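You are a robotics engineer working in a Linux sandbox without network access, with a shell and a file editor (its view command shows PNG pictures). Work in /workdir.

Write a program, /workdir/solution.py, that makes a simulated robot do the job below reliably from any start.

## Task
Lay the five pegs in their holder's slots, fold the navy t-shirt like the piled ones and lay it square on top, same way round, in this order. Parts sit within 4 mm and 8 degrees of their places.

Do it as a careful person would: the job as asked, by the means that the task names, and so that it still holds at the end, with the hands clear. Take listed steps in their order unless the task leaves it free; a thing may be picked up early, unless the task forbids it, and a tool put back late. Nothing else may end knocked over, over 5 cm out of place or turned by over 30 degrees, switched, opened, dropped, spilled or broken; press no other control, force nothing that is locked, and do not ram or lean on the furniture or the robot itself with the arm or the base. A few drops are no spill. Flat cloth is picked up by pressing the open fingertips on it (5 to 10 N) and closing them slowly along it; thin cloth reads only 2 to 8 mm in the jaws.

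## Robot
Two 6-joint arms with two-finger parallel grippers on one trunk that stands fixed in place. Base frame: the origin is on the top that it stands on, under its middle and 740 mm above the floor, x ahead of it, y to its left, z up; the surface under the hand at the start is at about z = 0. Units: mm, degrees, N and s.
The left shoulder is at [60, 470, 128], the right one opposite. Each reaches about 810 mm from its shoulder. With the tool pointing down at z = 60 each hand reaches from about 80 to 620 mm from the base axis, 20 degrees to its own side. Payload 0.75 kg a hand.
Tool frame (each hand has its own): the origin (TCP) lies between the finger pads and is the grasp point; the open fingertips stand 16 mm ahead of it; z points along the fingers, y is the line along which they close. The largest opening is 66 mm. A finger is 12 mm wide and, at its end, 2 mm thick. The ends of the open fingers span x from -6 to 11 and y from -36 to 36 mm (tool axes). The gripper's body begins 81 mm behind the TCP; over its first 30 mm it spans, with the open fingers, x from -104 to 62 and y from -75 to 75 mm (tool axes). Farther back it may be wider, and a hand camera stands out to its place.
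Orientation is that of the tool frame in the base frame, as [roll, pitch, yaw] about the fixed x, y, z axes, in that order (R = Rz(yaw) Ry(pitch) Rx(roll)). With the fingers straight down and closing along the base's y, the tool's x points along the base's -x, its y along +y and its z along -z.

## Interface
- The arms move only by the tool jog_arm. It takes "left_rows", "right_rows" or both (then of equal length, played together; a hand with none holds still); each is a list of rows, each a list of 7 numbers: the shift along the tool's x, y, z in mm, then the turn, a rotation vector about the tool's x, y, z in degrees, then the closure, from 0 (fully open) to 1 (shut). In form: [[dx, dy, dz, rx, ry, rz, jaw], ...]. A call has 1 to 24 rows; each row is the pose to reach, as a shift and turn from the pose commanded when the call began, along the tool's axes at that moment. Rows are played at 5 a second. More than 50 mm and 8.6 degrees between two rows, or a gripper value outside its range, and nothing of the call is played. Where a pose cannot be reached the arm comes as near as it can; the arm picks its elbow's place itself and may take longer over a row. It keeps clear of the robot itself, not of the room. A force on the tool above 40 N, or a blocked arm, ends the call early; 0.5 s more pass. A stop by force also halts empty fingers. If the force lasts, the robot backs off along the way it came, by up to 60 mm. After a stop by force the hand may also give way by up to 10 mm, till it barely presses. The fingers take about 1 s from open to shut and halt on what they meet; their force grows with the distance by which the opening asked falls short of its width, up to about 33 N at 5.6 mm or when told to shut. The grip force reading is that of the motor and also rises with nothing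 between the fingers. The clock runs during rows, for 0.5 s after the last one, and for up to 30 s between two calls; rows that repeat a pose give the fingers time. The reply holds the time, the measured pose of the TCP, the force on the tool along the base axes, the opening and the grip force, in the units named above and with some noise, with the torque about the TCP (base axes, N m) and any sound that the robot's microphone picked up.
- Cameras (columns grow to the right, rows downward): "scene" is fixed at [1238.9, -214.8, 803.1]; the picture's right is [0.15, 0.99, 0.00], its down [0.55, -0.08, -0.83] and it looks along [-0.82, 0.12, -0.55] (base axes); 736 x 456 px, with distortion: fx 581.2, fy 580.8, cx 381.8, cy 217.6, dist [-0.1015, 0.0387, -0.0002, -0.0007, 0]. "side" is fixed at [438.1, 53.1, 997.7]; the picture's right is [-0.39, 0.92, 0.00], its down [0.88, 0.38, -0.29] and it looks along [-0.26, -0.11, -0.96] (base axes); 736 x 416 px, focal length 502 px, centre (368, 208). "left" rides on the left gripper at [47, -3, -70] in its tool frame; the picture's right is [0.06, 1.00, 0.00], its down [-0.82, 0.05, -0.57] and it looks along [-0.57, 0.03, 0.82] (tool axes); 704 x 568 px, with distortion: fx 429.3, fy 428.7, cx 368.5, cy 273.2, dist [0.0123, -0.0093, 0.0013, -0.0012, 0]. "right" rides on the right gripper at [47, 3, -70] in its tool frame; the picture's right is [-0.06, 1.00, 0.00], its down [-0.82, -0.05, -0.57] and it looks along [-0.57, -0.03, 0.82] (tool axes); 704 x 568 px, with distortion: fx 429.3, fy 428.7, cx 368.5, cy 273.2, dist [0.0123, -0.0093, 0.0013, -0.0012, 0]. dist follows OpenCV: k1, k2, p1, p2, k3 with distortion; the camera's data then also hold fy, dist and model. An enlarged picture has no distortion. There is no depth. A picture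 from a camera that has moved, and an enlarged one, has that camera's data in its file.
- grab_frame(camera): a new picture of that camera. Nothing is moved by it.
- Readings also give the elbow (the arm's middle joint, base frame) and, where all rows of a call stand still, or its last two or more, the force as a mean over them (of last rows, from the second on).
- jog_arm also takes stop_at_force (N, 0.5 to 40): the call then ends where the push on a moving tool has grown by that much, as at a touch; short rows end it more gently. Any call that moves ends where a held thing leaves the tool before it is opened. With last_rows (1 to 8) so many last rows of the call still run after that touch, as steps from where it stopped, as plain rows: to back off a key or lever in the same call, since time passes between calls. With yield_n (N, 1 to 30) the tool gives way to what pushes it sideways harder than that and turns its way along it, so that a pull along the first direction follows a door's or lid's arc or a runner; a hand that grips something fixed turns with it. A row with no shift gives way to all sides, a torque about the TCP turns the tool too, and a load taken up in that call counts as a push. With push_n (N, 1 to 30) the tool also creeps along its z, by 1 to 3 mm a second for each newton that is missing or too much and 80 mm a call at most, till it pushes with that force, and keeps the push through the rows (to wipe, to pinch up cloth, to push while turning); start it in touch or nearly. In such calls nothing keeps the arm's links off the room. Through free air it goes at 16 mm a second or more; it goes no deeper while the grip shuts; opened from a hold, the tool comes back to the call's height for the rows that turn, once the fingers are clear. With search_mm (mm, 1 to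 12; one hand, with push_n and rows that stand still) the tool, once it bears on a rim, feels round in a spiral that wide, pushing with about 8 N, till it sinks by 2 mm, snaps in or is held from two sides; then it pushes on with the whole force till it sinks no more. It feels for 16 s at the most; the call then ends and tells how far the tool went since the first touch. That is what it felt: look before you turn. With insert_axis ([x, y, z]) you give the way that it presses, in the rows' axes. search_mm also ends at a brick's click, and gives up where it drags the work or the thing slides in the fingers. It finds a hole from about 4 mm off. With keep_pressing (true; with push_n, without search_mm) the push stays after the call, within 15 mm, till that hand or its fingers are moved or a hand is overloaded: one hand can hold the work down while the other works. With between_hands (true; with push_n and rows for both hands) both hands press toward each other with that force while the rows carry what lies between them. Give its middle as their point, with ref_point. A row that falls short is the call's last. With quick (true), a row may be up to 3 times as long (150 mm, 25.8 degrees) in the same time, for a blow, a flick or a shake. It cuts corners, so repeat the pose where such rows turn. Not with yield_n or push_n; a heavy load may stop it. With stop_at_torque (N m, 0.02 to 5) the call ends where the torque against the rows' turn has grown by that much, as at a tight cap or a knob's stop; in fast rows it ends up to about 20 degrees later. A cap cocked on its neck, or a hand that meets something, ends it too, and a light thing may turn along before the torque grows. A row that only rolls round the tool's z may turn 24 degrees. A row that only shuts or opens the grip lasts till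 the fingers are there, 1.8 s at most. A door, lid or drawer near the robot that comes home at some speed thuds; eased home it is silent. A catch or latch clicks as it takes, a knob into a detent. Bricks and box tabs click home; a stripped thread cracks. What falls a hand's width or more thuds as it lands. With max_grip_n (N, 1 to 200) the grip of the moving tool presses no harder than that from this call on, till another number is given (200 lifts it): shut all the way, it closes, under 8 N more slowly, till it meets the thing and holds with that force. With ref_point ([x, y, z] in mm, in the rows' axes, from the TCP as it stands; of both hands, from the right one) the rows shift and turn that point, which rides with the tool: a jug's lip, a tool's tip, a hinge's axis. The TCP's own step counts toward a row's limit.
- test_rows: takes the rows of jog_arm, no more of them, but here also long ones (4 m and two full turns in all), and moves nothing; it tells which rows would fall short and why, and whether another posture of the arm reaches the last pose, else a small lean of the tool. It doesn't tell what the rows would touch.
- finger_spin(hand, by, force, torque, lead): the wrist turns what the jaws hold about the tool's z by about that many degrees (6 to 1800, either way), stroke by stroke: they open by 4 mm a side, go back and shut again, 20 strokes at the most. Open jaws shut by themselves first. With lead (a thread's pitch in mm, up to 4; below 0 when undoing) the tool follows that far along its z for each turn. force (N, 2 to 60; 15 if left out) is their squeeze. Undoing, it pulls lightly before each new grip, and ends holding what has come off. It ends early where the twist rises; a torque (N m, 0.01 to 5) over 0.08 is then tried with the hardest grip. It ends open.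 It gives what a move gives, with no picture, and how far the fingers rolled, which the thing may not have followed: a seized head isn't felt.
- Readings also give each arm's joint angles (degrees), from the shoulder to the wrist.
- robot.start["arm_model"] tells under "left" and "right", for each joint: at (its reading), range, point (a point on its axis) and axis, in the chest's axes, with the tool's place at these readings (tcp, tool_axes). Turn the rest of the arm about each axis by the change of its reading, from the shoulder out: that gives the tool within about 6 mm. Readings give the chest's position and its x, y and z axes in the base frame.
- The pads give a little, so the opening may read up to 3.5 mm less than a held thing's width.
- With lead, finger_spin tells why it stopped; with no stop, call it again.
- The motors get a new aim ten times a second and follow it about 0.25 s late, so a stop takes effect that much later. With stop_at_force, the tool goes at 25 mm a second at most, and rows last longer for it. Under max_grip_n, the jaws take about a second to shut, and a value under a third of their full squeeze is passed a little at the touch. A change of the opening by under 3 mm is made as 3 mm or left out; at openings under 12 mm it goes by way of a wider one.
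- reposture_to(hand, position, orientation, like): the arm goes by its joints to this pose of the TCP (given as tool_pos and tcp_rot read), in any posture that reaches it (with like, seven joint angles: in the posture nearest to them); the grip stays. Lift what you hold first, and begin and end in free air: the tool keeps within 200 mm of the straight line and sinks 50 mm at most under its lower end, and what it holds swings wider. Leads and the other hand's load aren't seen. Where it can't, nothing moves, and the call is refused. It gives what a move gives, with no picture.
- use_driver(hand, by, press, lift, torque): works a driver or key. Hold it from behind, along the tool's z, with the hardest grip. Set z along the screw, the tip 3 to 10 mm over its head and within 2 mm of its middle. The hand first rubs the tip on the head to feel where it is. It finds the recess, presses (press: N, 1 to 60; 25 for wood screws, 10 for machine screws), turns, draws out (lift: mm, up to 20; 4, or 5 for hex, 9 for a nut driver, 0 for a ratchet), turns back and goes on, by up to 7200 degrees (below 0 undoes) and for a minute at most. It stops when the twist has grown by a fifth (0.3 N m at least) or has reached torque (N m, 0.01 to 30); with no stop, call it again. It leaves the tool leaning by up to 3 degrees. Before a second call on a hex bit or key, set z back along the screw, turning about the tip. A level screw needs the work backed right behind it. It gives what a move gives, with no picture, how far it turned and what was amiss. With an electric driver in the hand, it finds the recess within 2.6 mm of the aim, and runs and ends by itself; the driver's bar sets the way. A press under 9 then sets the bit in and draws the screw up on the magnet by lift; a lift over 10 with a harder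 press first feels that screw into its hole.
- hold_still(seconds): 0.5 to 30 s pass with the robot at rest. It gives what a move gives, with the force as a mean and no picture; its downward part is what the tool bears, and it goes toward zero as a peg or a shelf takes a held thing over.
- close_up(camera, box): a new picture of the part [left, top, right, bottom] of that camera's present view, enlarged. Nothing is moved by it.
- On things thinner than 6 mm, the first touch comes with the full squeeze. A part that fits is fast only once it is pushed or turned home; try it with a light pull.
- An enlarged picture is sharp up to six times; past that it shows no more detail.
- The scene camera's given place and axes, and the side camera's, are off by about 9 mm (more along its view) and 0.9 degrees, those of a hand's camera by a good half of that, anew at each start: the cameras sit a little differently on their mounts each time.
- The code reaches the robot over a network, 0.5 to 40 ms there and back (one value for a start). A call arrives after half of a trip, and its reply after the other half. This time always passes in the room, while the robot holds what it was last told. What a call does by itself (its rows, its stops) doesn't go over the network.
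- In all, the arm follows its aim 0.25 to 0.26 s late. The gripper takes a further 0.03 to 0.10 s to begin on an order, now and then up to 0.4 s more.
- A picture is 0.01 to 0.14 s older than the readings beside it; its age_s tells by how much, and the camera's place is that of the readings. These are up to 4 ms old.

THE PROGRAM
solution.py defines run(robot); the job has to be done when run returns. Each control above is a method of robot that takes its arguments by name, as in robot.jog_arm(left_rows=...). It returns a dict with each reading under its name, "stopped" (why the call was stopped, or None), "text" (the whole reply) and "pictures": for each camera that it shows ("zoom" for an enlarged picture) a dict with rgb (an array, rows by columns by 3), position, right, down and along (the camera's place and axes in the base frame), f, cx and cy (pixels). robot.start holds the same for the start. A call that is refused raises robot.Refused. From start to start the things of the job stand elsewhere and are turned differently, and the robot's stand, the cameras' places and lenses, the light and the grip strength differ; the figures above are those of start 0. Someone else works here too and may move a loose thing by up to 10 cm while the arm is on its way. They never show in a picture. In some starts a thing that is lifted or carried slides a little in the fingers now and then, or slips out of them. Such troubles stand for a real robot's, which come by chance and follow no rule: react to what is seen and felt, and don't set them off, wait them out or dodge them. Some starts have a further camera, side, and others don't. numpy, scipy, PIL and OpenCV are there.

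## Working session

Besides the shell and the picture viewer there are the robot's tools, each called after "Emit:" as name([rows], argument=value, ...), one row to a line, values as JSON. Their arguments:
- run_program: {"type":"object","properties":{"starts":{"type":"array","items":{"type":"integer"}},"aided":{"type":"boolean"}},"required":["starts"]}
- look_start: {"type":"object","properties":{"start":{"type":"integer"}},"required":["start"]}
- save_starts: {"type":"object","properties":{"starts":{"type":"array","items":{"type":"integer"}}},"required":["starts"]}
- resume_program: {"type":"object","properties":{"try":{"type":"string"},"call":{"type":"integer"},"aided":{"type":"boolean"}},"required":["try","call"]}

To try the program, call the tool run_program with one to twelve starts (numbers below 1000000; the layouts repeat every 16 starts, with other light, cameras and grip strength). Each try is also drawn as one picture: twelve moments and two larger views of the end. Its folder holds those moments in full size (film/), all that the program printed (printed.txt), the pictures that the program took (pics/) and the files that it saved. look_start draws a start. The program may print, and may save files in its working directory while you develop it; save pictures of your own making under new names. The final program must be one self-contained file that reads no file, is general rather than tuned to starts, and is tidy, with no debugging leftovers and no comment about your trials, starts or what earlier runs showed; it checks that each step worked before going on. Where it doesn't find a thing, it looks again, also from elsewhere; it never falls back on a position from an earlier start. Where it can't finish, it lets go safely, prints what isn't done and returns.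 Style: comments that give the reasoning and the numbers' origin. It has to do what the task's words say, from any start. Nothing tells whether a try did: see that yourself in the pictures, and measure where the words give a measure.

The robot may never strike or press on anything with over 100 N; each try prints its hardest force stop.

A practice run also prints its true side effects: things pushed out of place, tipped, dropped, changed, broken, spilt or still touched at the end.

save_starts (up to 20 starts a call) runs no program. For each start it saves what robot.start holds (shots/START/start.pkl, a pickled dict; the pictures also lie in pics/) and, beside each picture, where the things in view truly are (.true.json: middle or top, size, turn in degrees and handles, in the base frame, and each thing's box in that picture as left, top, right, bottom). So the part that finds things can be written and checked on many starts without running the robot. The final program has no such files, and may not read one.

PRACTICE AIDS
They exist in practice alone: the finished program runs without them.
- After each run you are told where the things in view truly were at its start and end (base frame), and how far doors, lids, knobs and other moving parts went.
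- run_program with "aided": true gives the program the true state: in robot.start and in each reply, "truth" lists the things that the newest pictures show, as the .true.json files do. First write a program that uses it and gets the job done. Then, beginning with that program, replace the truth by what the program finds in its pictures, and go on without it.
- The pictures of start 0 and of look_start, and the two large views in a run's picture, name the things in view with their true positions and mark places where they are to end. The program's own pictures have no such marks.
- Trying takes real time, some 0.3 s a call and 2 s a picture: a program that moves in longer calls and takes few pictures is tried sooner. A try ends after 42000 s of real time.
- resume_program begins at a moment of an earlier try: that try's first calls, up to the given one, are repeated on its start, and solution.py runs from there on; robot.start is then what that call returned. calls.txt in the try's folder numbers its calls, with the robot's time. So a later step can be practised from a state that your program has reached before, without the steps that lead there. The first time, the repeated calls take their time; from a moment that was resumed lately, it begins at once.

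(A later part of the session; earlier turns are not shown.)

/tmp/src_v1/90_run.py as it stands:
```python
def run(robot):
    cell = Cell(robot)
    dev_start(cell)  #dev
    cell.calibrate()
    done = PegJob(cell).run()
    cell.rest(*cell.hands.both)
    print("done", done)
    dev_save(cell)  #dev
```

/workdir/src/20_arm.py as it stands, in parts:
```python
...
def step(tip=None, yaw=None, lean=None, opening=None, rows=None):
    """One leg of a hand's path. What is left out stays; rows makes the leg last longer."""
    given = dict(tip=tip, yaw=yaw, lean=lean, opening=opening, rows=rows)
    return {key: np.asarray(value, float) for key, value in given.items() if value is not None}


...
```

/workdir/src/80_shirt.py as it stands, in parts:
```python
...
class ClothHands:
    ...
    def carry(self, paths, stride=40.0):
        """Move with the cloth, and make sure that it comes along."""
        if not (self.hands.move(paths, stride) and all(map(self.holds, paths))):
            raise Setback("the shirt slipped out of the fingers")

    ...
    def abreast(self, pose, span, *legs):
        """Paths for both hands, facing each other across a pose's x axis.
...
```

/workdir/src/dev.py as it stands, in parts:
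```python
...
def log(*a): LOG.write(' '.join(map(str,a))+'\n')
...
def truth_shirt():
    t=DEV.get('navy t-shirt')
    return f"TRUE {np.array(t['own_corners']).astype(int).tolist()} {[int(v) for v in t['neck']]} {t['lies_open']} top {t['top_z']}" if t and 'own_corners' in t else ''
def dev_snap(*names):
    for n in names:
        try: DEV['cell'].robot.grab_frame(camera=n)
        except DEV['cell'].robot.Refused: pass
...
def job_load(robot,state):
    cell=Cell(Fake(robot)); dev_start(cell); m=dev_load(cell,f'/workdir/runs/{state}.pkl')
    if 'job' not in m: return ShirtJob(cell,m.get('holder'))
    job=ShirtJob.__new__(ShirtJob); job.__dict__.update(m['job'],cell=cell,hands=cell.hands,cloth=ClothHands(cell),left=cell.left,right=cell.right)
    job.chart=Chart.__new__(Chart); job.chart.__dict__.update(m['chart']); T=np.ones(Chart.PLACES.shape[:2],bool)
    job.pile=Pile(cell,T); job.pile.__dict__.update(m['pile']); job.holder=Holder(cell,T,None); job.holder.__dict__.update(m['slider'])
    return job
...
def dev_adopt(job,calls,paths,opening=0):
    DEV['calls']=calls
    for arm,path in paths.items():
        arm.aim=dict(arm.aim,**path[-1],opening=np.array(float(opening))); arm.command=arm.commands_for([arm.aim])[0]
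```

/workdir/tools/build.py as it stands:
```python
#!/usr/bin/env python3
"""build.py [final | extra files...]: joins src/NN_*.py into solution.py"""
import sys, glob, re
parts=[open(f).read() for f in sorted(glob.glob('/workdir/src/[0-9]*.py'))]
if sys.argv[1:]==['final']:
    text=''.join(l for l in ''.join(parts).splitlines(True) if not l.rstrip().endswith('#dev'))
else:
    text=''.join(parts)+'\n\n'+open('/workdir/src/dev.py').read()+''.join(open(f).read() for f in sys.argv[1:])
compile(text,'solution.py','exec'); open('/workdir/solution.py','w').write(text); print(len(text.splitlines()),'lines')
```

```bash
cd /workdir && cat src/60_cloth_sight.py src/70_slide.py src/90_run.py src/dev.py
```

```text
# ------------------------------------------------------------- finding cloth

def mirrored(half):
    """The polygon that is symmetric about its x axis and has this half."""
    return np.array(half + [(x, -y) for x, y in reversed(half)], float)


# Both as measured in the hand camera. The flat shirt's origin is midway between the corners
# of its neck, with the hem toward -x; the pile's is its middle, with the collar toward -x.
SHIRT_OUTLINE = mirrored([(-12, 20), (0, 56), (-53, 143), (-115, 260), (-201, 212), (-200, 175),
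                          (-473, 170)])
PILE_OUTLINE = mirrored([(112, 94), (0, 102), (-88, 103), (-113, 92)])


def off_outline(places, corners):
    """How far each place lies from the nearest side of a polygon."""
    sides = np.roll(corners, -1, axis=0) - corners
    offsets = places[:, None] - corners
    along = np.clip((offsets * sides).sum(-1) / (sides ** 2).sum(-1), 0, 1)
    return np.linalg.norm(offsets - along[..., None] * sides, axis=-1).min(1)


def fit_outline(edge, corners, guesses):
    """The level pose that lays a polygon on the edge points, and how far off each of them is."""
    def misses(place):
        return off_outline(within(flat(place, place[2]), edge), corners)
    fits = [least_squares(misses, [*guess[:2, 3], yaw_of(guess)], loss="soft_l1", f_scale=3,
                          x_scale=(1, 1, 0.4), max_nfev=40) for guess in guesses]
    best = min(fits, key=lambda fit: fit.cost)
    return flat(best.x, best.x[2]), best.fun


def utmost(places, way):
    """The middle of those places that lie farthest along a heading."""
    along = places @ toward(way)
    return places[along > along.max() - 4].mean(0)


def solid(mask, radius=2):
    """The mask without specks and thin streaks."""
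    return cv2.morphologyEx(mask.astype(np.uint8), cv2.MORPH_OPEN, disc(radius)) > 0


def largest_part(mask):
    count, labels, stats, _ = cv2.connectedComponentsWithStats(solid(mask).astype(np.uint8))
    return labels == (1 + stats[1:, cv2.CC_STAT_AREA].argmax() if count > 1 else -1)


class Chart:
    """The level z of a plane (the table's unless given), each cell from its best view.

    The best view is the one that looks at the cell most squarely and from nearest.
    """

    CELL = 2.0
    PLACES = np.stack(np.meshgrid(np.arange(30, 680, CELL), np.arange(-640, 820, CELL),
                                  indexing="ij"), -1)

    def __init__(self, views, z=4.0, plane=np.eye(4)):
        points = carry(plane, at_height(self.PLACES, z))
        best, layers = np.zeros(points.shape[:2]), np.zeros(points.shape[:2] + (4,))
        for view in views:
            rays = points - view.pose[:3, 3]
            merit = ((rays @ plane[:3, 2]) ** 2 / np.linalg.norm(rays, axis=-1) ** 3
                     * (view.sample(view.clear, points) > 0.99))
            shown = np.dstack([view.navy, view.grey, view.wood, np.log(view.smooth[..., 2])])
            layers[merit > best] = view.sample(shown, points)[merit > best]
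            best = np.maximum(best, merit)
        self.known = best > 0
        self.navy, self.grey, self.wood = np.moveaxis(layers[..., :3] > 0.5, -1, 0)
        self.shade = layers[..., 3]
        # Deep folds are too dark for any colour, and would cut the shirt in parts.
        self.shirt = largest_part(self.navy | ~self.known & ~solid(~self.navy, 5))
        log_chart(self, views, points)  #dev

    @classmethod
    def values(cls, layer, places):
        """A layer's values at some places."""
        cells = (np.asarray(places, float) - cls.PLACES[0, 0]) / cls.CELL
        return map_coordinates(np.asarray(layer, float), np.moveaxis(cells, -1, 0), order=1,
                               mode="nearest")

    @classmethod
    def depth(cls, mask):
        """How far each cell lies inside a mask; below zero outside it."""
        inside, outside = (cv2.distanceTransform(part.astype(np.uint8), cv2.DIST_L2, 5)
                           for part in (mask, ~mask))
        return cls.CELL * np.clip(inside - outside, -1e3, 1e3)

    def edge(self, mask, ground):
        """Places along the mask's outer edge where ground is seen beside it."""
        contours, _ = cv2.findContours(mask.astype(np.uint8), cv2.RETR_EXTERNAL,
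                                       cv2.CHAIN_APPROX_NONE)
        columns, rows = np.concatenate([np.zeros((0, 1, 2), int), *contours])[::2, 0].T
        seen = grown(ground & ~grown(mask, 1), 4)[rows, columns]
        return self.PLACES[rows[seen], columns[seen]]

    def table(self):
        """The mask of the table top, from its front and right edges; the others are far off."""
        wood = solid(self.wood, 5)
        if wood.sum() < 1000:
            raise Setback("the table is not to be seen")
        x, y = np.moveaxis(self.PLACES, -1, 0)
        # Wooden furniture beside the table, and what stands on it, spoil some of the lines.
        front = np.median((x * wood).max(0)[wood.any(0)])
        right = np.percentile((y * wood).min(1)[wood.any(1)], 65)
        return (x < front) & (y > right)

    def cloth(self):
        """The places that the shirt covers."""
        if self.shirt.sum() < 100:
            raise Setback("the shirt is not to be seen")
        return self.PLACES[self.shirt]

    def grip_near(self, corner, yaw, opening):
        """The place and yaw nearest to a corner that have both fingertips on the cloth."""
        depth = self.depth(self.shirt | ~self.known)
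        places = self.cloth()
        best = (np.inf, corner, yaw)
        for turn in range(-20, 21, 10):
            fingertips = placed(flat((0, 0), yaw + turn),
                                list(itertools.product((-5, 5), (-opening / 2, opening / 2))))
            firm = self.values(depth, places[:, None] + fingertips).min(1) > 5
            costs = np.where(firm, np.linalg.norm(places - corner, axis=1) + abs(turn) / 10, np.inf)
            if costs.min() < best[0]:
                best = (costs.min(), places[costs.argmin()], yaw + turn)
        return best[1:]


# ------------------------------------------------------------------- sliding

def number(place):
    """A place or a way on the table as x + iy; a product then turns it."""
    return place[..., 0] + 1j * place[..., 1]


def pair(value):
    return np.stack([np.real(value), np.imag(value)], -1)


class Slider:
    """A firm thing that one hand slides elsewhere for a while, and then back to its place.

    The open fingertips push low on one of its sides. It then moves square to that side,
    and follows them along an arc. Its pose is planned as the complex numbers middle and along.
    """

    NAME = HALF = PUSH_HEIGHT = LEANS = OPENING = None
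    GAP = 32.0  # the fingers come down this far from the side
    # A stroke is one of these ways in the thing's own axes, bends (per mm) and lengths.
    WAYS, BENDS, LENGTHS = np.ix_([1, 1j, -1, -1j], np.radians(np.linspace(-0.3, 0.3, 11)),
                                  np.arange(0, 420, 14.0))
    # The feet of the pole and of the arms, as middle and radius.
    FEET = (((0, 0), 45), (SHOULDERS["left"][:2], 110), (SHOULDERS["right"][:2], 110))

    def __init__(self, cell, arm, table):
        self.cell, self.hands, self.arm, self.table = cell, cell.hands, arm, table
        self.pose = self.home = None
        feet = np.min([np.linalg.norm(Chart.PLACES - middle, axis=-1) - radius
                       for middle, radius in self.FEET], axis=0)
        self.room = np.minimum(feet, Chart.depth(table)) - 10  # what each cell has to spare

    def locate(self):
        raise NotImplementedError

    def corners(self, middle, along):
        """Far left, near left, near right and far right, on the last axis."""
        own = number(self.HALF * [(1, 1), (-1, 1), (-1, -1), (1, -1)])
        return np.expand_dims(middle, -1) + np.multiply.outer(along, own)

    @staticmethod
    def numbers(pose):
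        return number(pose[:, 3]), number(pose[:, 0])

    def slide(self, shortfall, cloth=None):
        """Push until shortfall(corners), a distance from what is wanted, is under 12 mm.

        cloth is a mask to keep off; it is given on the way out, and not on the way back.
        Returns the shortfall that is left.
        """
        for strokes_left in range(6, -1, -1):
            self.locate()
            left = shortfall(self.corners(*self.numbers(self.pose)))
            log("  slide", self.NAME, self.pose[:2, 3], round(yaw_of(self.pose), 1), round(left), truth_of(self))  #dev
            stroke = strokes_left and left > 12 and self.best_stroke(shortfall, cloth)
            if not stroke:
                return left
            if self.home is None:
                self.home = self.pose
            self.push(*stroke)

    def slide_home(self):
        """True if it is well within the 50 mm and 30 degrees that the task allows."""
        if self.home is None:
            return True
        home = self.corners(*self.numbers(self.home))
        self.slide(lambda corners: np.abs(corners - home).mean(-1) - 4)
        off = inverse(self.home) @ self.pose
        return norm(off[:2, 3]) < 38 and abs(yaw_of(off)) < 22

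    def strokes(self, middle, along):
        """Where all strokes take it from some poses, with the fingertips' place and way."""
        turns = self.BENDS * self.LENGTHS
        start = np.multiply.outer(along, self.WAYS)
        middle = (np.expand_dims(middle, (-1, -2, -3))
                  + start * self.LENGTHS * np.sinc(turns / 2 / np.pi) * np.exp(0.5j * turns))
        way = start * np.exp(1j * turns)
        # The table's friction resists a turn at the mean radius, 0.55 of that of the corners.
        offset = self.BENDS * (0.55 * norm(self.HALF)) ** 2
        tip = middle - way * (np.abs(pair(self.WAYS)) @ self.HALF + 1j * offset)
        return middle, way / self.WAYS, tip, way

    def hand_fits(self, tip, way):
        """The hand reaches there, and its camera keeps off the arm's foot and the pole."""
        shoulder, camera = number(self.arm.shoulder), tip - 65 * way
        return ((abs(camera - shoulder) < 570) & (np.minimum(abs(tip), abs(camera)) > 75)
                & (np.minimum(abs(tip - shoulder), abs(camera - shoulder)) > 195))

    def best_stroke(self, shortfall, cloth):
        """The first of the two strokes that do most good, as (way, bend, length) indices."""
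        off_cloth = np.full(self.room.shape, 1e3) if cloth is None else -Chart.depth(cloth) - 35

        def spare(middle, along):
            corners = self.corners(middle, along)
            outline = np.linspace(corners, np.roll(corners, 1, -1), 4, endpoint=False)
            return Chart.values(np.minimum(self.room, off_cloth), pair(outline)).min((0, -1))

        def costs(middle, along, tip, way):
            start = tip - self.GAP * way
            free = (spare(middle, along) >= least) & self.hand_fits(tip, way)
            free &= (self.hand_fits(start, way) & (Chart.values(off_cloth, pair(start)) > 0))[..., :1]
            free = np.logical_and.accumulate(free, -1)
            if cloth is not None:  # on the way out, only what can be undone from the other side
                free &= self.hand_fits(2 * middle - start, -way)
            effort = 8 + self.LENGTHS * (0.05 + 8 * np.abs(self.BENDS))
            return np.where(self.LENGTHS == 0, 0, np.where(free, effort, np.inf))

        # Where the thing stands or has stood in a margin, it may go on doing so.
        least = min(0, *(spare(*self.numbers(pose)) - 2
                         for pose in (self.pose, self.home if cloth is None else self.pose)))
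        first = self.strokes(*self.numbers(self.pose))
        total = costs(*first)
        moved = np.isfinite(total) & (self.LENGTHS > 0)
        second = self.strokes(first[0][moved], first[1][moved])
        rest = costs(*second) + np.maximum(shortfall(self.corners(*second[:2])), 0)
        total[moved] += rest.min((1, 2, 3), initial=np.inf)
        total[..., 0] = shortfall(self.corners(*self.numbers(self.pose)))
        best = np.unravel_index(total.argmin(), total.shape)
        return best if best[2] else None

    def pushing(self, tip, way, roll):
        """The step for the fingertips at a place, leaning the way they push if they can."""
        tip, yaw = at_height(pair(tip), self.PUSH_HEIGHT), heading(pair(way)) + roll
        lean = next((lean for lean in self.LEANS
                     if self.arm.reaches(tool_pose(tip, yaw, lean * pair(way)))), 0)
        return step(tip, yaw, lean * pair(way), self.OPENING)

    def push(self, side, bend, length):
        middle, along, tips, ways = (values[side, bend, :length + 1]
                                     for values in self.strokes(*self.numbers(self.pose)))
        log("  stroke", side, pair(middle[-1]), round(heading(pair(along[-1]))))  #dev
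        # The wrist cannot roll a full half turn, so toward its shoulder the hand pushes backward.
        arm = self.arm
        roll = 180 * (np.abs(np.angle(ways / (tips - number(arm.shoulder)), deg=True)).max() > 150)
        start = self.pushing(tips[0] - self.GAP * ways[0], ways[0], roll)
        self.hands.go(arm, self.cell.rise_step(arm, 150), dict(start, tip=start["tip"] + (0, 0, 140)),
                      step(start["tip"] + (0, 0, 45)), stride=46)
        self.hands.go(arm, start, stop_at_force=20)
        back = 0
        if norm(arm.tip - start["tip"]) < 15:  # or else it has come down on something
            self.hands.go(arm, *(self.pushing(tip, way, roll) for tip, way in zip(tips, ways)))
            self.pose, back = flat(pair(middle[-1]), heading(pair(along[-1]))), 25 * ways[-1]
        clear = at_height(arm.aim["tip"][:2] - pair(back), arm.aim["tip"][2] + 10)
        self.hands.go(arm, step(clear), step(at_height(clear, 150)))


class Holder(Slider):
    NAME, HALF, PUSH_HEIGHT, LEANS, OPENING = "holder", HOLDER_SIZE / 2, 7.5, (12, 25), 54.0

    def __init__(self, cell, table, pose):
        super().__init__(cell, cell.right, table)
        self.pose = pose

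    def locate(self):
        for distance in (200, 300, 380):
            pose_step = vantage(self.arm, self.pose[:2, 3], distance)
            view = self.cell.view_from(self.arm, pose_step or self.cell.rest_step(self.arm))
            found = find_holder(view, self.pose)
            if found:
                turn = wrap(yaw_of(found[0]) - yaw_of(self.pose), 180)
                self.pose = flat(found[0][:2, 3], yaw_of(self.pose) + turn)
                return
        raise Setback("the holder is not to be seen")


class Pile(Slider):
    """Pushed by its lowest shirt; the fingers lean so that they keep off those above."""

    NAME, HALF, PUSH_HEIGHT, LEANS, OPENING = "pile", np.array([122, 107.0]), 10, (30, 22, 12), 66.0
    TOP = 41.0
    SIDE_LOOKS = ((350, 500), (350, 700), (350, 280))

    def __init__(self, cell, table):
        super().__init__(cell, cell.left, table)
        self.covered = False  # by the navy shirt
        self.view = None

    def locate(self):
        """Look from where it was, or from elsewhere, until it is in the middle of a view."""
        for place in ([] if self.pose is None else [self.pose[:2, 3]]) + list(self.SIDE_LOOKS):
            for _ in range(3):
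                pose_step = vantage(self.arm, place, 330) or self.cell.rest_step(self.arm)
                self.view = self.cell.view_from(self.arm, pose_step)
                # Its rounded edges show 9 mm below its top.
                chart = Chart([self.view], self.TOP - 9 + 20 * self.covered)
                top = largest_part((chart.grey | chart.navy & self.covered) & self.table)
                if top.sum() * Chart.CELL ** 2 < 6000:  # an eighth of it
                    break
                middle = Chart.PLACES[top].mean(0)
                edge = chart.edge(top, chart.wood | chart.navy & (not self.covered))
                if len(edge) > 80 and norm(middle - place) < 70:
                    pose, misses = fit_outline(edge, PILE_OUTLINE,
                                               [flat(middle, yaw) for yaw in (-30, 0, 30)])
                    log("  pile", pose[:2, 3], round(yaw_of(pose), 1), np.percentile(misses, [50, 80, 95]))  #dev
                    if np.median(misses) < 12:
                        self.pose = pose
                        return
                place = middle
        raise Setback("the pile is not to be seen")



# ------------------------------------------------------------------- the job

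def run(robot):
    cell = Cell(robot)
    dev_start(cell)  #dev
    undone = ["laying the pegs in their slots", "folding the shirt and laying it on the pile"]
    try:
        cell.calibrate()
        pegs = PegJob(cell)
        if pegs.run():
            undone.pop(0)
            dev_save(cell, holder=pegs.holder)  #dev
            shirt = ShirtJob(cell, pegs.holder)
            if shirt.run():
                undone.pop(0)
            undone += [f"sliding the {name} back" for name in shirt.tidy()]
    except (Setback, robot.Refused) as trouble:
        print("Stopped:", trouble)
        cell.let_go()
    cell.rest(*cell.hands.both)
    print("Not done: " + "; ".join(undone) if undone else "All done.")
# ---- development only
import time, pickle, builtins
np.set_printoptions(precision=1, suppress=True, linewidth=220)
LOG=open('log.txt','w',buffering=1); T0=time.time(); DEV={}
def log(*a): LOG.write(' '.join(map(str,a))+'\n')
def print(*a): builtins.print(*a); log('PRINT',*a)
def log_move(arm,reply,n):
    extra=[l for l in reply['text'].split('\n') if not l.startswith(('clock','left_','right_','chest','left joints','right joints')) and 'stops so far' not in l]
    log(f"    t={reply['clock']} w={time.time()-T0:.0f} #{DEV.get('calls')} n={n} {arm.name[0]} tip={arm.tip} miss={arm.miss()} F={arm.force} w={arm.width}",*(['!!',reply['stopped'],extra] if reply['stopped'] or extra else []))
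class Spy:
    def __init__(s,robot): s._r=robot
    def __getattr__(s,k):
        v=getattr(s._r,k)
        if k in('start','Refused'): return v
        def call(**kw):
            r=v(**kw); DEV['calls']=DEV.get('calls',0)+1
            if r.get('truth'):
                for t in r['truth']:
                    if t['name']!='line peg': DEV[t['name']]=t
                DEV['truth']=r['truth']
            if k in('grab_frame','close_up'): log('    pic',DEV['calls'],kw['camera'])
            return r
        return call
def dev_start(cell):
    DEV["cell"]=cell
    cell.robot=cell.hands.robot=cell.eyes.robot=Spy(cell.robot); DEV['truth0']=DEV['truth']=cell.robot.start.get('truth') or []
    for t in DEV['truth']: DEV[t['name']]=t
def truth_near(pose):
    T=[t for t in DEV['truth'] if t['name']=='line peg']
    if T:
        t=min(T,key=lambda t:norm(pose[:2,3]-t['centre'][:2])); return 'err',pose[:2,3]-t['centre'][:2],round(wrap(yaw_of(pose)-t['yaw']),1)
def log_calibration(cell):
    for c in cell.eyes.cameras.values(): log('CAL',c.name,c.errors,c.wood.round(2).tolist(),c in cell.eyes.fingertips)
    for k,(kind,p) in enumerate(cell.eyes.landmarks):
        T=[t for t in DEV['truth0'] if t['name']==('line peg' if kind=='peg' else 'peg holder')]
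        t=min(T,key=lambda t:norm(p[:2]-t['centre'][:2])) if T else None
        log('CAL',kind,p,[sum(s[1]==k and s[0].camera is c for s in cell.eyes.sightings) for c in cell.eyes.cameras.values()],'err',t and p[:2]-t['centre'][:2])
def dev_save(cell,name='state',**more):
    pickle.dump(dict(arms={a.name:dict(errors=a.errors,trim=a.trim,friction=a.friction,command=a.command,aim=a.aim,mount=a.mount) for a in cell.hands.both},
        cams={n:dict(errors=c.errors,wood_samples=c.wood_samples,fingers=c.fingers) for n,c in cell.eyes.cameras.items()},more=more,calls=DEV.get('calls')),open(name+'.pkl','wb'))
    log('friction',(10*cell.right.friction),10*cell.right.trim); log('SAVED',name,'after call',DEV.get('calls'))

def truth_slots():
    H=DEV.get('peg holder')
    if not H: return ''
    h=flat(H['centre'],H['yaw'])
    return 'TRUE '+' '.join('%d,%d,z%d,t%d'%(*carry(inverse(h),t['centre']),t['tilt']) for t in DEV['truth'] if t['name']=='line peg' and np.all(np.abs(carry(inverse(h),t['centre'])[:2])<(55,95)))
def dev_load(cell,path):
    st=pickle.load(open(path,'rb'))
    for a in cell.hands.both:
        d=st['arms'][a.name]; a.errors[:]=d['errors']; a.trim=d['trim']; a.friction=d.get('friction',a.friction); a.command=d['command']; a.aim=d['aim']; a.mount=d['mount']
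    for n,c in cell.eyes.cameras.items():
        d=st['cams'][n]; c.errors[:]=d['errors']; c.wood_samples=d['wood_samples']; c.fingers=d['fingers']
    DEV['calls']=st['calls']
    return st['more']
def chart_picture(chart,views,z,box=None):
    pts=at_height(Chart.PLACES,z) if np.ndim(z)==0 else z; best=np.zeros(pts.shape[:2]); im=np.zeros(pts.shape,'f4')
    for v in views:
        r=pts-v.pose[:3,3]; m=r[...,2]**2/np.linalg.norm(r,axis=-1)**3*(v.sample(v.clear,pts)>.99); im[m>best]=v.sample(v.rgb[...,::-1],pts)[m>best]; best=np.maximum(best,m)
    im=(255*(im.clip(0,255)/255)**.6).astype('u1'); o=im.copy(); o[35::50]=255; o[:,20::50]=255; im=cv2.addWeighted(im,.8,o,.2,0)
    for p in chart.edge(chart.shirt,chart.known): im[int((p[0]-30)/2),int((p[1]+640)/2)]=(0,255,0)
    return im
def log_chart(chart,views,z):
    DEV['charts']=DEV.get('charts',0)+1
    cv2.imwrite(f"chart_{DEV.get('calls',0):03d}_{DEV['charts']:02d}.jpg",chart_picture(chart,views,z),[1,92])
def truth_of(slider):
    T=sorted([t for t in DEV['truth'] if t['name']==('piled t-shirt' if slider.NAME=='pile' else 'peg holder')],key=lambda t:-t['centre'][2])
    return 'TRUE '+' '.join('(%d,%d,%d)'%(*t['centre'][:2],t['yaw']-90*(slider.NAME=='pile')) for t in T) if T else ''
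def truth_shirt():
    t=DEV.get('navy t-shirt')
    return f"TRUE {np.array(t['own_corners']).astype(int).tolist()} {[int(v) for v in t['neck']]} {t['lies_open']} top {t['top_z']}" if t and 'own_corners' in t else ''
def dev_snap(*names):
    for n in names:
        try: DEV['cell'].robot.grab_frame(camera=n)
        except DEV['cell'].robot.Refused: pass
class Fake:
    def __init__(s,robot):
        s._r=robot; st=dict(robot.start)
        if len(st.get('pictures') or {})<3: st['pictures']=pickle.load(open('/workdir/shots/0/start.pkl','rb'))['pictures']
        s.start=st
    def __getattr__(s,k): return getattr(s._r,k)
def job_save(job,name):
    sl=lambda s:s and {k:v for k,v in s.__dict__.items() if k in('pose','home','room','covered')}
    dev_save(job.cell,name,job={k:v for k,v in job.__dict__.items() if k not in('cell','hands','cloth','left','right','pile','holder','chart')},pile=sl(job.pile),slider=sl(job.holder),chart={k:v for k,v in job.chart.__dict__.items()})
def job_load(robot,state):
    cell=Cell(Fake(robot)); dev_start(cell); m=dev_load(cell,f'/workdir/runs/{state}.pkl')
    if 'job' not in m: return ShirtJob(cell,m.get('holder'))
    job=ShirtJob.__new__(ShirtJob); job.__dict__.update(m['job'],cell=cell,hands=cell.hands,cloth=ClothHands(cell),left=cell.left,right=cell.right)
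    job.chart=Chart.__new__(Chart); job.chart.__dict__.update(m['chart']); T=np.ones(Chart.PLACES.shape[:2],bool)
    job.pile=Pile(cell,T); job.pile.__dict__.update(m['pile']); job.holder=Holder(cell,T,None); job.holder.__dict__.update(m['slider'])
    return job
def dev_stage(job,name):
    DEV['bad']=DEV.get('bad',0)+(name=='bad'); log('==== DONE',name,'t',job.hands.clock,'w',round(time.time()-T0))
    job_save(job,name+(str(DEV['bad']) if DEV['bad'] else ''))
    return DEV['bad']>=DEV.get('max_bad',1)
def dev_adopt(job,calls,paths,opening=0):
    DEV['calls']=calls
    for arm,path in paths.items():
        arm.aim=dict(arm.aim,**path[-1],opening=np.array(float(opening))); arm.command=arm.commands_for([arm.aim])[0]
```

```bash
cd /workdir && cat src/10_geometry.py src/20_arm.py; cat exp/r.py
```

```text
"""Lay five pegs in their holder, fold the navy t-shirt and lay it on the pile.

Lengths are in mm and angles in degrees, in the base frame unless said otherwise.
A pose is a 4 x 4 matrix. The table top is z = 0.
"""
import itertools
from functools import cached_property

import cv2
import numpy as np
from scipy.ndimage import map_coordinates
from scipy.optimize import least_squares
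from scipy.spatial.transform import Rotation


class Setback(Exception):
    """A step did not work out. The caller looks again and starts the step anew."""


# ------------------------------------------------------------------ geometry

def frame(position=(0, 0, 0), turn=(0, 0, 0)):
    """The pose with this origin and this rotation vector."""
    pose = np.eye(4)
    pose[:3, :3] = cv2.Rodrigues(np.radians(np.asarray(turn, float)))[0]
    pose[:3, 3] = position
    return pose


def flat(place, yaw, z=0.0):
    """The pose of a thing that lies level."""
    return frame((place[0], place[1], z), (0, 0, yaw))


def nudged(pose, change):
    """The pose shifted and turned along its own axes (three numbers each)."""
    return pose @ frame(change[:3], change[3:6])


def inverse(pose):
    return np.linalg.inv(pose)


def carry(pose, points):
    """Points given in a pose's own axes, as seen from outside it."""
    return np.asarray(points, float) @ pose[:3, :3].T + pose[:3, 3]


def turn_of(pose):
    return np.degrees(cv2.Rodrigues(np.ascontiguousarray(pose[:3, :3]))[0].ravel())


def norm(vector):
    return float(np.linalg.norm(vector))


def heading(vector):
    return float(np.degrees(np.arctan2(vector[1], vector[0])))


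def toward(angle):
    """The level unit vector with this heading."""
    return np.array([np.cos(np.radians(angle)), np.sin(np.radians(angle))])


def yaw_of(pose):
    return heading(pose[:2, 0])


def wrap(angle, period=360):
    return (angle + period / 2) % period - period / 2


def at_height(places, z):
    """Places on the table (the last axis holds x and y) raised to a height."""
    places = np.asarray(places, float)[..., :2]
    return np.concatenate([places, np.full(places.shape[:-1] + (1,), float(z))], -1)


def within(pose, places):
    """Places on the table in the own axes of a level pose."""
    return carry(inverse(pose), at_height(places, 0))[..., :2]


def placed(pose, places):
    """Places given in the own axes of a level pose, on the table."""
    return carry(pose, at_height(places, 0))[..., :2]


# ---------------------------------------------------------------------- arms

# From robot.start["arm_model"]: with all joints at zero an arm stands straight up.
SHOULDERS = {"left": np.array([60.0, 470, 128]), "right": np.array([60.0, -470, 128])}
UPPER_ARM, FOREARM, HAND = 305.9, 300.0, 199.7
JOINT_AXES = np.eye(3)[[2, 1, 1, 2, 1, 2]]
LINKS = (0, 0, UPPER_ARM, FOREARM, 0, 0)
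# The joints' ranges less some 5 degrees; the elbow stays 18 degrees short of straight.
JOINT_LOW = np.array([-170, -85, 18, -170, -100, -170])
JOINT_HIGH = np.array([170, 77, 160, 170, 121, 170])
# Rough masses (kg) and their centres on the upper arm, the forearm and the hand.
MASSES = ((1, 0.8, (0, 0, 153)), (2, 0.8, (0, 0, 150)), (5, 0.9, (-15, 0, 70)))
# The soft joints rest this far below their command per N m of that weight,
# and friction keeps them this far behind it (degrees, from command less reading).
DROOP = np.array([0, 0.12, 0.16, 0.5, 0.5, 0])
FRICTION = np.array([0.3, 0.55, 0.6, 0.22, 0.24, 0.33])

TIP = np.array([3.3, 0, 16])  # between the fingertips, in the tool frame
FULL_OPENING = 66.0
FINGERS_DOWN = frame(turn=(0, 180, 0))


def joint_frames(joints):
    """Each joint's pose about the shoulder."""
    steps = (frame((0, 0, link), axis * angle)
             for link, axis, angle in zip(LINKS, JOINT_AXES, joints))
    return list(itertools.accumulate(steps, np.matmul))


def weight_torques(joints):
    """What the arm's own weight puts on each joint, in N m."""
    frames = np.array(joint_frames(joints))
    axes = np.einsum("jab,jb->ja", frames[:, :3, :3], JOINT_AXES)
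    torques = np.zeros(6)
    for link, mass, centre in MASSES:
        lever = carry(frames[link], centre) - frames[:, :3, 3]
        moment = 9.8e-3 * mass * (lever[:, 0] * axes[:, 1] - lever[:, 1] * axes[:, 0])
        torques[:link + 1] += moment[:link + 1]
    return torques


def tool_pose(tip, yaw, lean):
    """Fingers down with the camera behind them as seen along yaw, then leaned.

    lean is a level vector: the way the fingers point, as long as the angle.
    """
    return (frame(tip, (lean[1], -lean[0], 0)) @ frame(turn=(0, 0, yaw))
            @ FINGERS_DOWN @ frame(-TIP))


class Arm:
    """One arm: its kinematics, the errors of its readings and where it was sent."""

    # The errors of the readings, with their likely sizes: the joints' zeros, the
    # joints' give per N m, the place of the shoulder, and the camera's mount.
    ERROR_SIZES = np.array([1.5, 1.5, 1.5, 3, 3, 3] + [0.001, 0.15, 0.2, 1, 1.5, 0.001]
                           + [3, 3, 1.5] + [5, 5, 5, 0.4, 0.4, 0.4])

    def __init__(self, name, start):
        self.name = name
        self.side = 1 if name == "left" else -1
        self.shoulder = SHOULDERS[name]
        self.errors = np.zeros(len(self.ERROR_SIZES))
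        self.joints = np.zeros(6)
        # What is added to the joints' commands: always, and in the way that each is going.
        self.trim, self.friction, self.going = np.zeros(6), FRICTION.copy(), np.zeros(6)
        self.take(start)
        self.mount = inverse(self.read) @ picture_pose(start["pictures"][name])
        self.command = self.read
        self.aim = dict(tip=self.tip, yaw=0.0, lean=np.zeros(2), opening=FULL_OPENING)

    def take(self, reply):
        """Keep this arm's readings from a reply."""
        self.read = frame(reply[self.name + "_tool_pos"])
        self.read[:3, :3] = Rotation.from_euler(
            "xyz", reply[self.name + "_tcp_rot"], degrees=True).as_matrix()
        self.joints = self.joints_for(self.read)
        self.width = reply[self.name + "_grip_width"]
        self.force = np.array(reply[self.name + "_ft_force"], float)

    def forward(self, joints):
        return frame(self.shoulder) @ joint_frames(joints)[-1] @ frame((0, 0, HAND))

    def joints_for(self, pose):
        """Inverse kinematics, elbow up. Beyond its reach the elbow comes out straight."""
        wrist = pose[:3, 3] - HAND * pose[:3, 2] - self.shoulder
        cosine = (wrist @ wrist - UPPER_ARM ** 2 - FOREARM ** 2) / (2 * UPPER_ARM * FOREARM)
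        elbow = np.degrees(np.arccos(np.clip(cosine, -1, 1)))
        waist = heading(wrist)
        pitch = (heading((wrist[2], norm(wrist[:2])))
                 - heading(FOREARM * toward(elbow) + (UPPER_ARM, 0)))
        rest = inverse(frame(turn=(0, 0, waist)) @ frame(turn=(0, pitch + elbow, 0))) @ pose
        twist, bend = heading(rest[:2, 2]), np.degrees(np.arccos(np.clip(rest[2, 2], -1, 1)))
        roll = heading((-rest[2, 0], rest[2, 1]))
        if abs(twist) > 120:  # the same pose with the wrist bent upward
            twist, bend, roll = wrap(twist + 180), -bend, wrap(roll + 180)
        return np.array([waist, pitch, elbow, twist, bend, roll])

    def true_pose(self, joints, torques, errors):
        """Where the tool really is at these readings."""
        return frame(errors[12:15]) @ self.forward(joints + errors[:6] + errors[6:12] * torques)

    def readings_for(self, pose):
        """The readings at which the tool really has this pose."""
        joints = self.joints_for(frame(-self.errors[12:15]) @ pose)
        return joints - self.errors[:6] - self.errors[6:12] * weight_torques(joints)

    @property
    def pose(self):
        return self.true_pose(self.joints, weight_torques(self.joints), self.errors)

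    @property
    def tip(self):
        return carry(self.pose, TIP)

    def bearing(self, place):
        return heading(np.asarray(place)[:2] - self.shoulder[:2])

    def reaches(self, pose):
        joints = self.joints_for(pose)
        read = joints - self.errors[:6]
        return joints[2] > JOINT_LOW[2] and all((JOINT_LOW - 3 < read) & (read < JOINT_HIGH))

    def lean_needed(self, tip, yaw, lean=(0, 0)):
        """The lean, with as much added away from the shoulder as the reach asks for."""
        outward = toward(self.bearing(tip))
        for extra in range(125):
            leaned = np.asarray(lean, float) + extra * outward
            joints = self.joints_for(tool_pose(tip, yaw, leaned))
            if (joints[2] > JOINT_LOW[2] and joints[1] < JOINT_HIGH[1]
                    and joints[4] - self.errors[4] < JOINT_HIGH[4]):
                return leaned
        raise Setback(f"the {self.name} hand cannot reach {np.round(tip)}")

    def pose_for(self, aim):
        return tool_pose(aim["tip"], aim["yaw"],
                         self.lean_needed(aim["tip"], aim["yaw"], aim["lean"]))

    def commands_for(self, aims):
        """Poses to command so that the tool follows the aims despite droop and friction."""
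        before, poses = self.joints, []
        for aim in aims:
            joints = self.readings_for(self.pose_for(aim))
            self.going = np.tanh(wrap(joints - before) / 0.15)
            poses.append(self.forward(joints + self.friction * self.going + self.trim
                                      - DROOP * weight_torques(joints)))
            before = joints
        return poses

    def miss(self):
        """How far the readings put the fingertips from their aim."""
        return self.tip - self.aim["tip"]


def step(tip=None, yaw=None, lean=None, opening=None, rows=None):
    """One leg of a hand's path. What is left out stays; rows makes the leg last longer."""
    given = dict(tip=tip, yaw=yaw, lean=lean, opening=opening, rows=rows)
    return {key: np.asarray(value, float) for key, value in given.items() if value is not None}


def step_to(tool):
    """The step that gives the tool this pose."""
    tilt = np.degrees(np.arccos(np.clip(-tool[2, 2], -1, 1)))
    lean = tilt * toward(heading(tool[:2, 2]))
    upright = frame(turn=(-lean[1], lean[0], 0)) @ tool
    return step(carry(tool, TIP), yaw_of(upright) + 180, lean)


class Hands:
    """Moves one arm or both along paths of the fingertips."""

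    # jog_arm allows 24 rows, and 50 mm and 8.6 degrees from one row to the next.
    ROWS, SHIFT, TURN = 24, 49.0, 8.4

    def __init__(self, robot):
        self.robot = robot
        self.left, self.right = Arm("left", robot.start), Arm("right", robot.start)
        self.both = (self.left, self.right)

    def take(self, reply):
        for arm in self.both:
            arm.take(reply)
        self.clock = reply["clock"]  #dev

    def other(self, arm):
        return self.right if arm is self.left else self.left

    def anchor(self, arm):
        """Rows count from a command that no reading tells; reposture_to makes it known."""
        pose = arm.commands_for([arm.aim])[0]
        angles = Rotation.from_matrix(pose[:3, :3]).as_euler("xyz", degrees=True)
        now = self.robot.hold_still(seconds=0.5)[arm.name + "_joint angles"]
        try:
            self.take(self.robot.reposture_to(hand=arm.name, position=pose[:3, 3].tolist(),
                                              orientation=angles.tolist(), like=list(now)))
            arm.command = pose
        except self.robot.Refused:
            log("anchor refused")  #dev
            pass

    def move(self, paths, stride=40.0, **options):
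        """Play each arm's list of steps, leg by leg in time with the other's.

        stride is the fingertips' way per row, at five rows a second.
        Returns False if the robot ended the move early.
        """
        aims = self._sample(paths, stride)
        poses = {arm: arm.commands_for(aims[arm]) for arm in paths}
        rows = list(self._within_limits(aims, poses))
        for first in range(0, len(rows), self.ROWS):
            if not self._play(rows[first:first + self.ROWS], options):
                return False
        return True

    def go(self, arm, *steps, **options):
        return self.move({arm: steps}, **options)

    def press(self, paths, force):
        """Play the steps while the tools, which lean alike, push down with this force."""
        down = np.mean([-arm.command[2, :3] for arm in paths], axis=0)
        self.move(paths, push_n=force, insert_axis=down.tolist())
        for arm in paths:  # the robot has moved its command by itself, to near the reading
            arm.command = arm.forward(arm.joints)
            arm.aim = dict(arm.aim, tip=arm.tip)

    def settle(self, arm, tolerance, tries=4, axes=None):
        """Work off what friction and droop have left. Only for a tool in free air.

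        With axes the tolerance holds along them, and three times as much otherwise.
        """
        for _ in range(tries):
            miss = arm.miss()
            if max(norm(miss) / 3, norm(miss if axes is None else axes @ miss)) < tolerance:
                break
            left_over = wrap(arm.readings_for(arm.pose_for(arm.aim)) - arm.joints)
            arm.trim = np.clip(arm.trim + 0.3 * left_over, -1.2, 1.2)
            arm.friction = np.clip(arm.friction + 0.3 * left_over * arm.going, 0, 2 * FRICTION)
            self.go(arm, step())

    def _sample(self, paths, stride):
        aims = {arm: [arm.aim] for arm in paths}
        for legs in itertools.zip_longest(*paths.values(), fillvalue={}):
            ends, count = {}, 1
            for arm, leg in zip(paths, legs):
                start = aims[arm][-1]
                end = ends[arm] = {key: leg.get(key, start[key]) for key in start}
                # The wrist rolls half a turn to either side of the arm's own bearing.
                bearing = arm.bearing(end["tip"])
                end["yaw"] = bearing + wrap(end["yaw"] - bearing)
                swing = np.hypot(end["yaw"] - start["yaw"], norm(end["lean"] - start["lean"]))
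                count = max(count, norm(end["tip"] - start["tip"]) / stride, swing / 7.2,
                            leg.get("rows", 1))
            count = int(np.ceil(count))
            for arm, end in ends.items():
                start = aims[arm][-1]
                aims[arm] += [{key: start[key] + (end[key] - start[key]) * row / count
                               for key in start} for row in range(1, count + 1)]
        return {arm: path[1:] for arm, path in aims.items()}

    def _within_limits(self, aims, poses):
        """Yield rows as {arm: (pose, aim)}, split where one would be too long."""
        last = {arm: arm.command for arm in aims}
        for row in range(len(next(iter(aims.values())))):
            changes = {}
            for arm in aims:
                change = inverse(last[arm]) @ poses[arm][row]
                changes[arm] = np.r_[change[:3, 3], turn_of(change)]
            parts = 1 + int(max(max(norm(change[:3]) / self.SHIFT, norm(change[3:]) / self.TURN)
                                for change in changes.values()))
            for part in range(1, parts + 1):
                yield {arm: (nudged(last[arm], changes[arm] * part / parts), aims[arm][row])
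                       for arm in aims}
            last = {arm: poses[arm][row] for arm in aims}

    def _play(self, rows, options):
        arguments = {}
        for arm in rows[0]:
            changes = [(inverse(arm.command) @ row[arm][0], row[arm][1]) for row in rows]
            arguments[arm.name + "_rows"] = [
                [*change[:3, 3].tolist(), *turn_of(change).tolist(),
                 float(np.clip(1 - aim["opening"] / FULL_OPENING, 0, 1))]
                for change, aim in changes]
        reply = self.robot.jog_arm(**arguments, **options)
        self.take(reply)
        for arm in rows[0]:
            arm.command, arm.aim = rows[-1][arm]
            log_move(arm, reply, len(rows))  #dev
            # After a stop or a shortfall the robot counts on from where the tool is.
            if reply["stopped"] or f"{arm.name} hand out of reach" in reply["text"]:
                arm.command = arm.forward(arm.joints)
            if reply["stopped"]:
                nearest = min((row[arm][1] for row in rows),
                              key=lambda aim: norm(aim["tip"] - arm.tip))
                arm.aim = dict(nearest, tip=arm.tip)
        return not reply["stopped"]


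def run(robot):
    job=job_load(robot,'039_start11/room'); c=job.cloth; H=job.hands; L,R=H.both; E=np.eye(4); span=472
    dev_adopt(job,219,c.abreast(E,span,(250,420,30)))
    job.lay_away(span); job_save(job,'laid')
    try: job.draw_flat()
    except Setback as e: print(e)
    job_save(job,'spread')
```

```bash
cd /workdir && ls runs | tail -20; ls runs/040_start11 runs/040_start11/pics runs/042_start11 runs/042_start11/pics; cat tools/pic.py tools/mont.py tools/lg.sh
```

```text
025_start0
026_start0
027_start0
028_start0
029_start0
030_start0
031_start0
032_start0
033_start0
034_start0
035_start1
036_start1
037_start0
038_start10
038_start8
039_start11
039_start12
040_start11
041_start11
042_start11
runs/040_start11:
back.pkl
calls.txt
chart_197_01.jpg
chart_212_02.jpg
film
film.png
log.txt
pics
printed.txt
solution.py
x.pkl

runs/040_start11/pics:
224_scene.json
224_scene.png
228_left.json
228_left.png
229_right.json
229_right.png
230_scene.json
230_scene.png
236_scene.json
236_scene.png
237_side.json
237_side.png
239_scene.json
239_scene.png
243_left.json
243_left.png
244_right.json
244_right.png
245_scene.json
245_scene.png

runs/042_start11:
calls.txt
chart_226_01.jpg
chart_236_02.jpg
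film
film.png
laid.pkl
log.txt
pics
printed.txt
solution.py
spread.pkl

runs/042_start11/pics:
257_scene.json
257_scene.png
259_scene.json
259_scene.png
262_left.json
262_left.png
263_right.json
263_right.png
264_scene.json
264_scene.png
272_left.json
272_left.png
273_right.json
273_right.png
274_scene.json
274_scene.png
#!/usr/bin/env python3
"""pic.py run cols width call... : montage of the pictures taken at these call numbers (a-b ranges allowed)"""
import sys, glob, re, cv2
sys.path.insert(0,'/workdir/tools')
from mont import mont
def pics(run):
    d=f'/workdir/runs/{run}'
    calls=[int(l.split()[1]) for l in open(d+'/log.txt') if l.strip().startswith('pic ')]
    fs=[f for f in sorted(glob.glob(d+'/pics/*.png'),key=lambda f:int(f.split('/')[-1].split('_')[0])) if not f.split('/')[-1].startswith('000')]
    return dict(zip(calls,fs[-len(calls):] if len(fs)>len(calls) else fs))
if __name__=='__main__':
    P=pics(sys.argv[1]); want=[]
    for a in sys.argv[4:]:
        lo,_,hi=a.partition('-'); want+=[c for c in P if int(lo)<=c<=int(hi or lo)]
    cv2.imwrite('/workdir/v/m.png',mont([cv2.imread(P[c]) for c in want],int(sys.argv[2]),int(sys.argv[3]),[str(c) for c in want])); print(want)
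#!/usr/bin/env python3
"""mont.py out cols width files..."""
import sys, cv2, numpy as np, os
def mont(ims, cols, w, labels=None):
    out=[]
    for k,im in enumerate(ims):
        im=cv2.resize(im,(w,int(round(im.shape[0]*w/im.shape[1]))),interpolation=cv2.INTER_AREA)
        if labels: cv2.putText(im,labels[k],(4,16),0,0.5,(0,0,0),3); cv2.putText(im,labels[k],(4,16),0,0.5,(0,255,255),1)
        out.append(im)
    rows=[]
    for i in range(0,len(out),cols):
        r=out[i:i+cols]; h=max(x.shape[0] for x in r)
        R=np.zeros((h,w*cols,3),np.uint8)
        for j,x in enumerate(r): R[:x.shape[0],j*w:(j+1)*w]=x
        rows.append(R)
    return np.vstack(rows)
if __name__=='__main__':
    fs=sys.argv[4:]
    cv2.imwrite(sys.argv[1],mont([cv2.imread(f) for f in fs],int(sys.argv[2]),int(sys.argv[3]),[os.path.basename(f)[:-4] for f in fs]))
#!/bin/bash
# lg.sh RUN [from-pattern]: the log without moves (but with stops)
sed -n "/${2:-SAVED state}/,\$p" /workdir/runs/$1/log.txt | grep -v "^friction\|^    pic\|^SAVED" | awk '!/^    t=/ || /!!/' | sed 's/array//g; s/dict_values//g; s/  */ /g' | cut -c1-${CUT:-220}
```

```bash
cd /workdir && R=runs/040_start11/pics; Q=runs/042_start11/pics; python3 tools/mont.py v/m.png 3 600 $R/236_scene.png $R/239_scene.png $R/245_scene.png $Q/257_scene.png $Q/259_scene.png $Q/274_scene.png $R/243_left.png $Q/272_left.png $Q/273_right.png
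```

```text
(no output)
```

View /workdir/v/m.png

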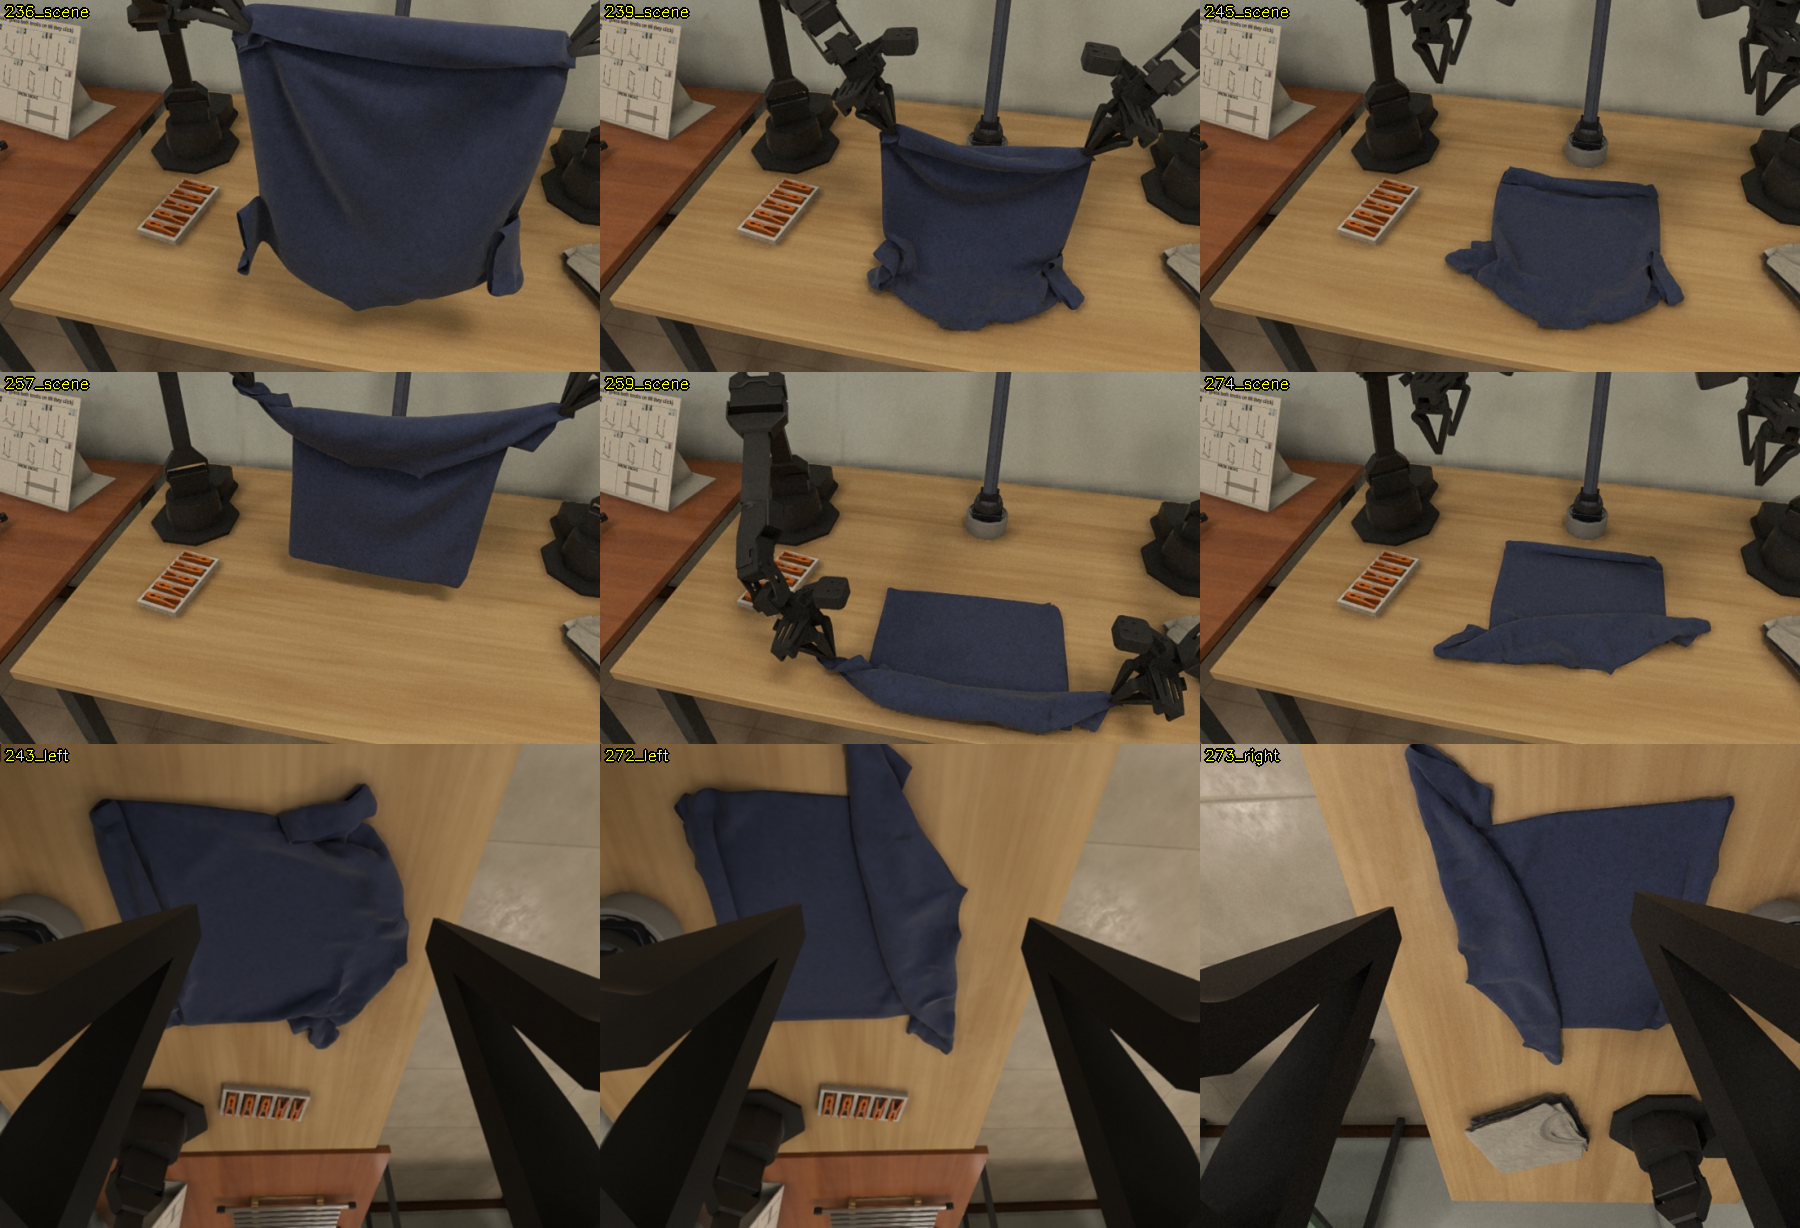

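```bash
cd /workdir && cat > exp/r.py <<'EOF'
def run(robot):
    job=job_load(robot,'039_start11/room'); c=job.cloth; H=job.hands; L,R=H.both; E=np.eye(4); span=472
    dev_adopt(job,219,c.abreast(E,span,(250,420,30)))
    def path(*legs,yaw=None):
        p=c.abreast(E,span,*[(x,z,30) for x,z in legs])
        if yaw is not None:
            for s in p[R]: s['yaw']=np.array(float(yaw))
        return p
    def snap(tag):
        dev_snap('scene'); log('SNAP',tag,truth_shirt())
    c.carry(path((250,420),yaw=215)); c.carry({R:[step(rows=3)]}); snap('yaw215')
    Y=215
    for tag,legs in (('V1',[(420,135),(420,25)]),
                     ('V2',[(430,150),(422,115),(405,80),(420,45),(455,20)]),
                     ('V3',[(430,155),(420,115),(382,60),(382,45),(460,42),(485,20)])):
        c.carry(path((125,420),(125,385),(175,338),*legs,yaw=Y)); snap(tag); dev_snap('side')
        c.carry(path((400,170),(200,390),(150,425),yaw=Y))
EOF
python3 tools/build.py exp/r.py && echo built
```

```text
2255 lines
built
```

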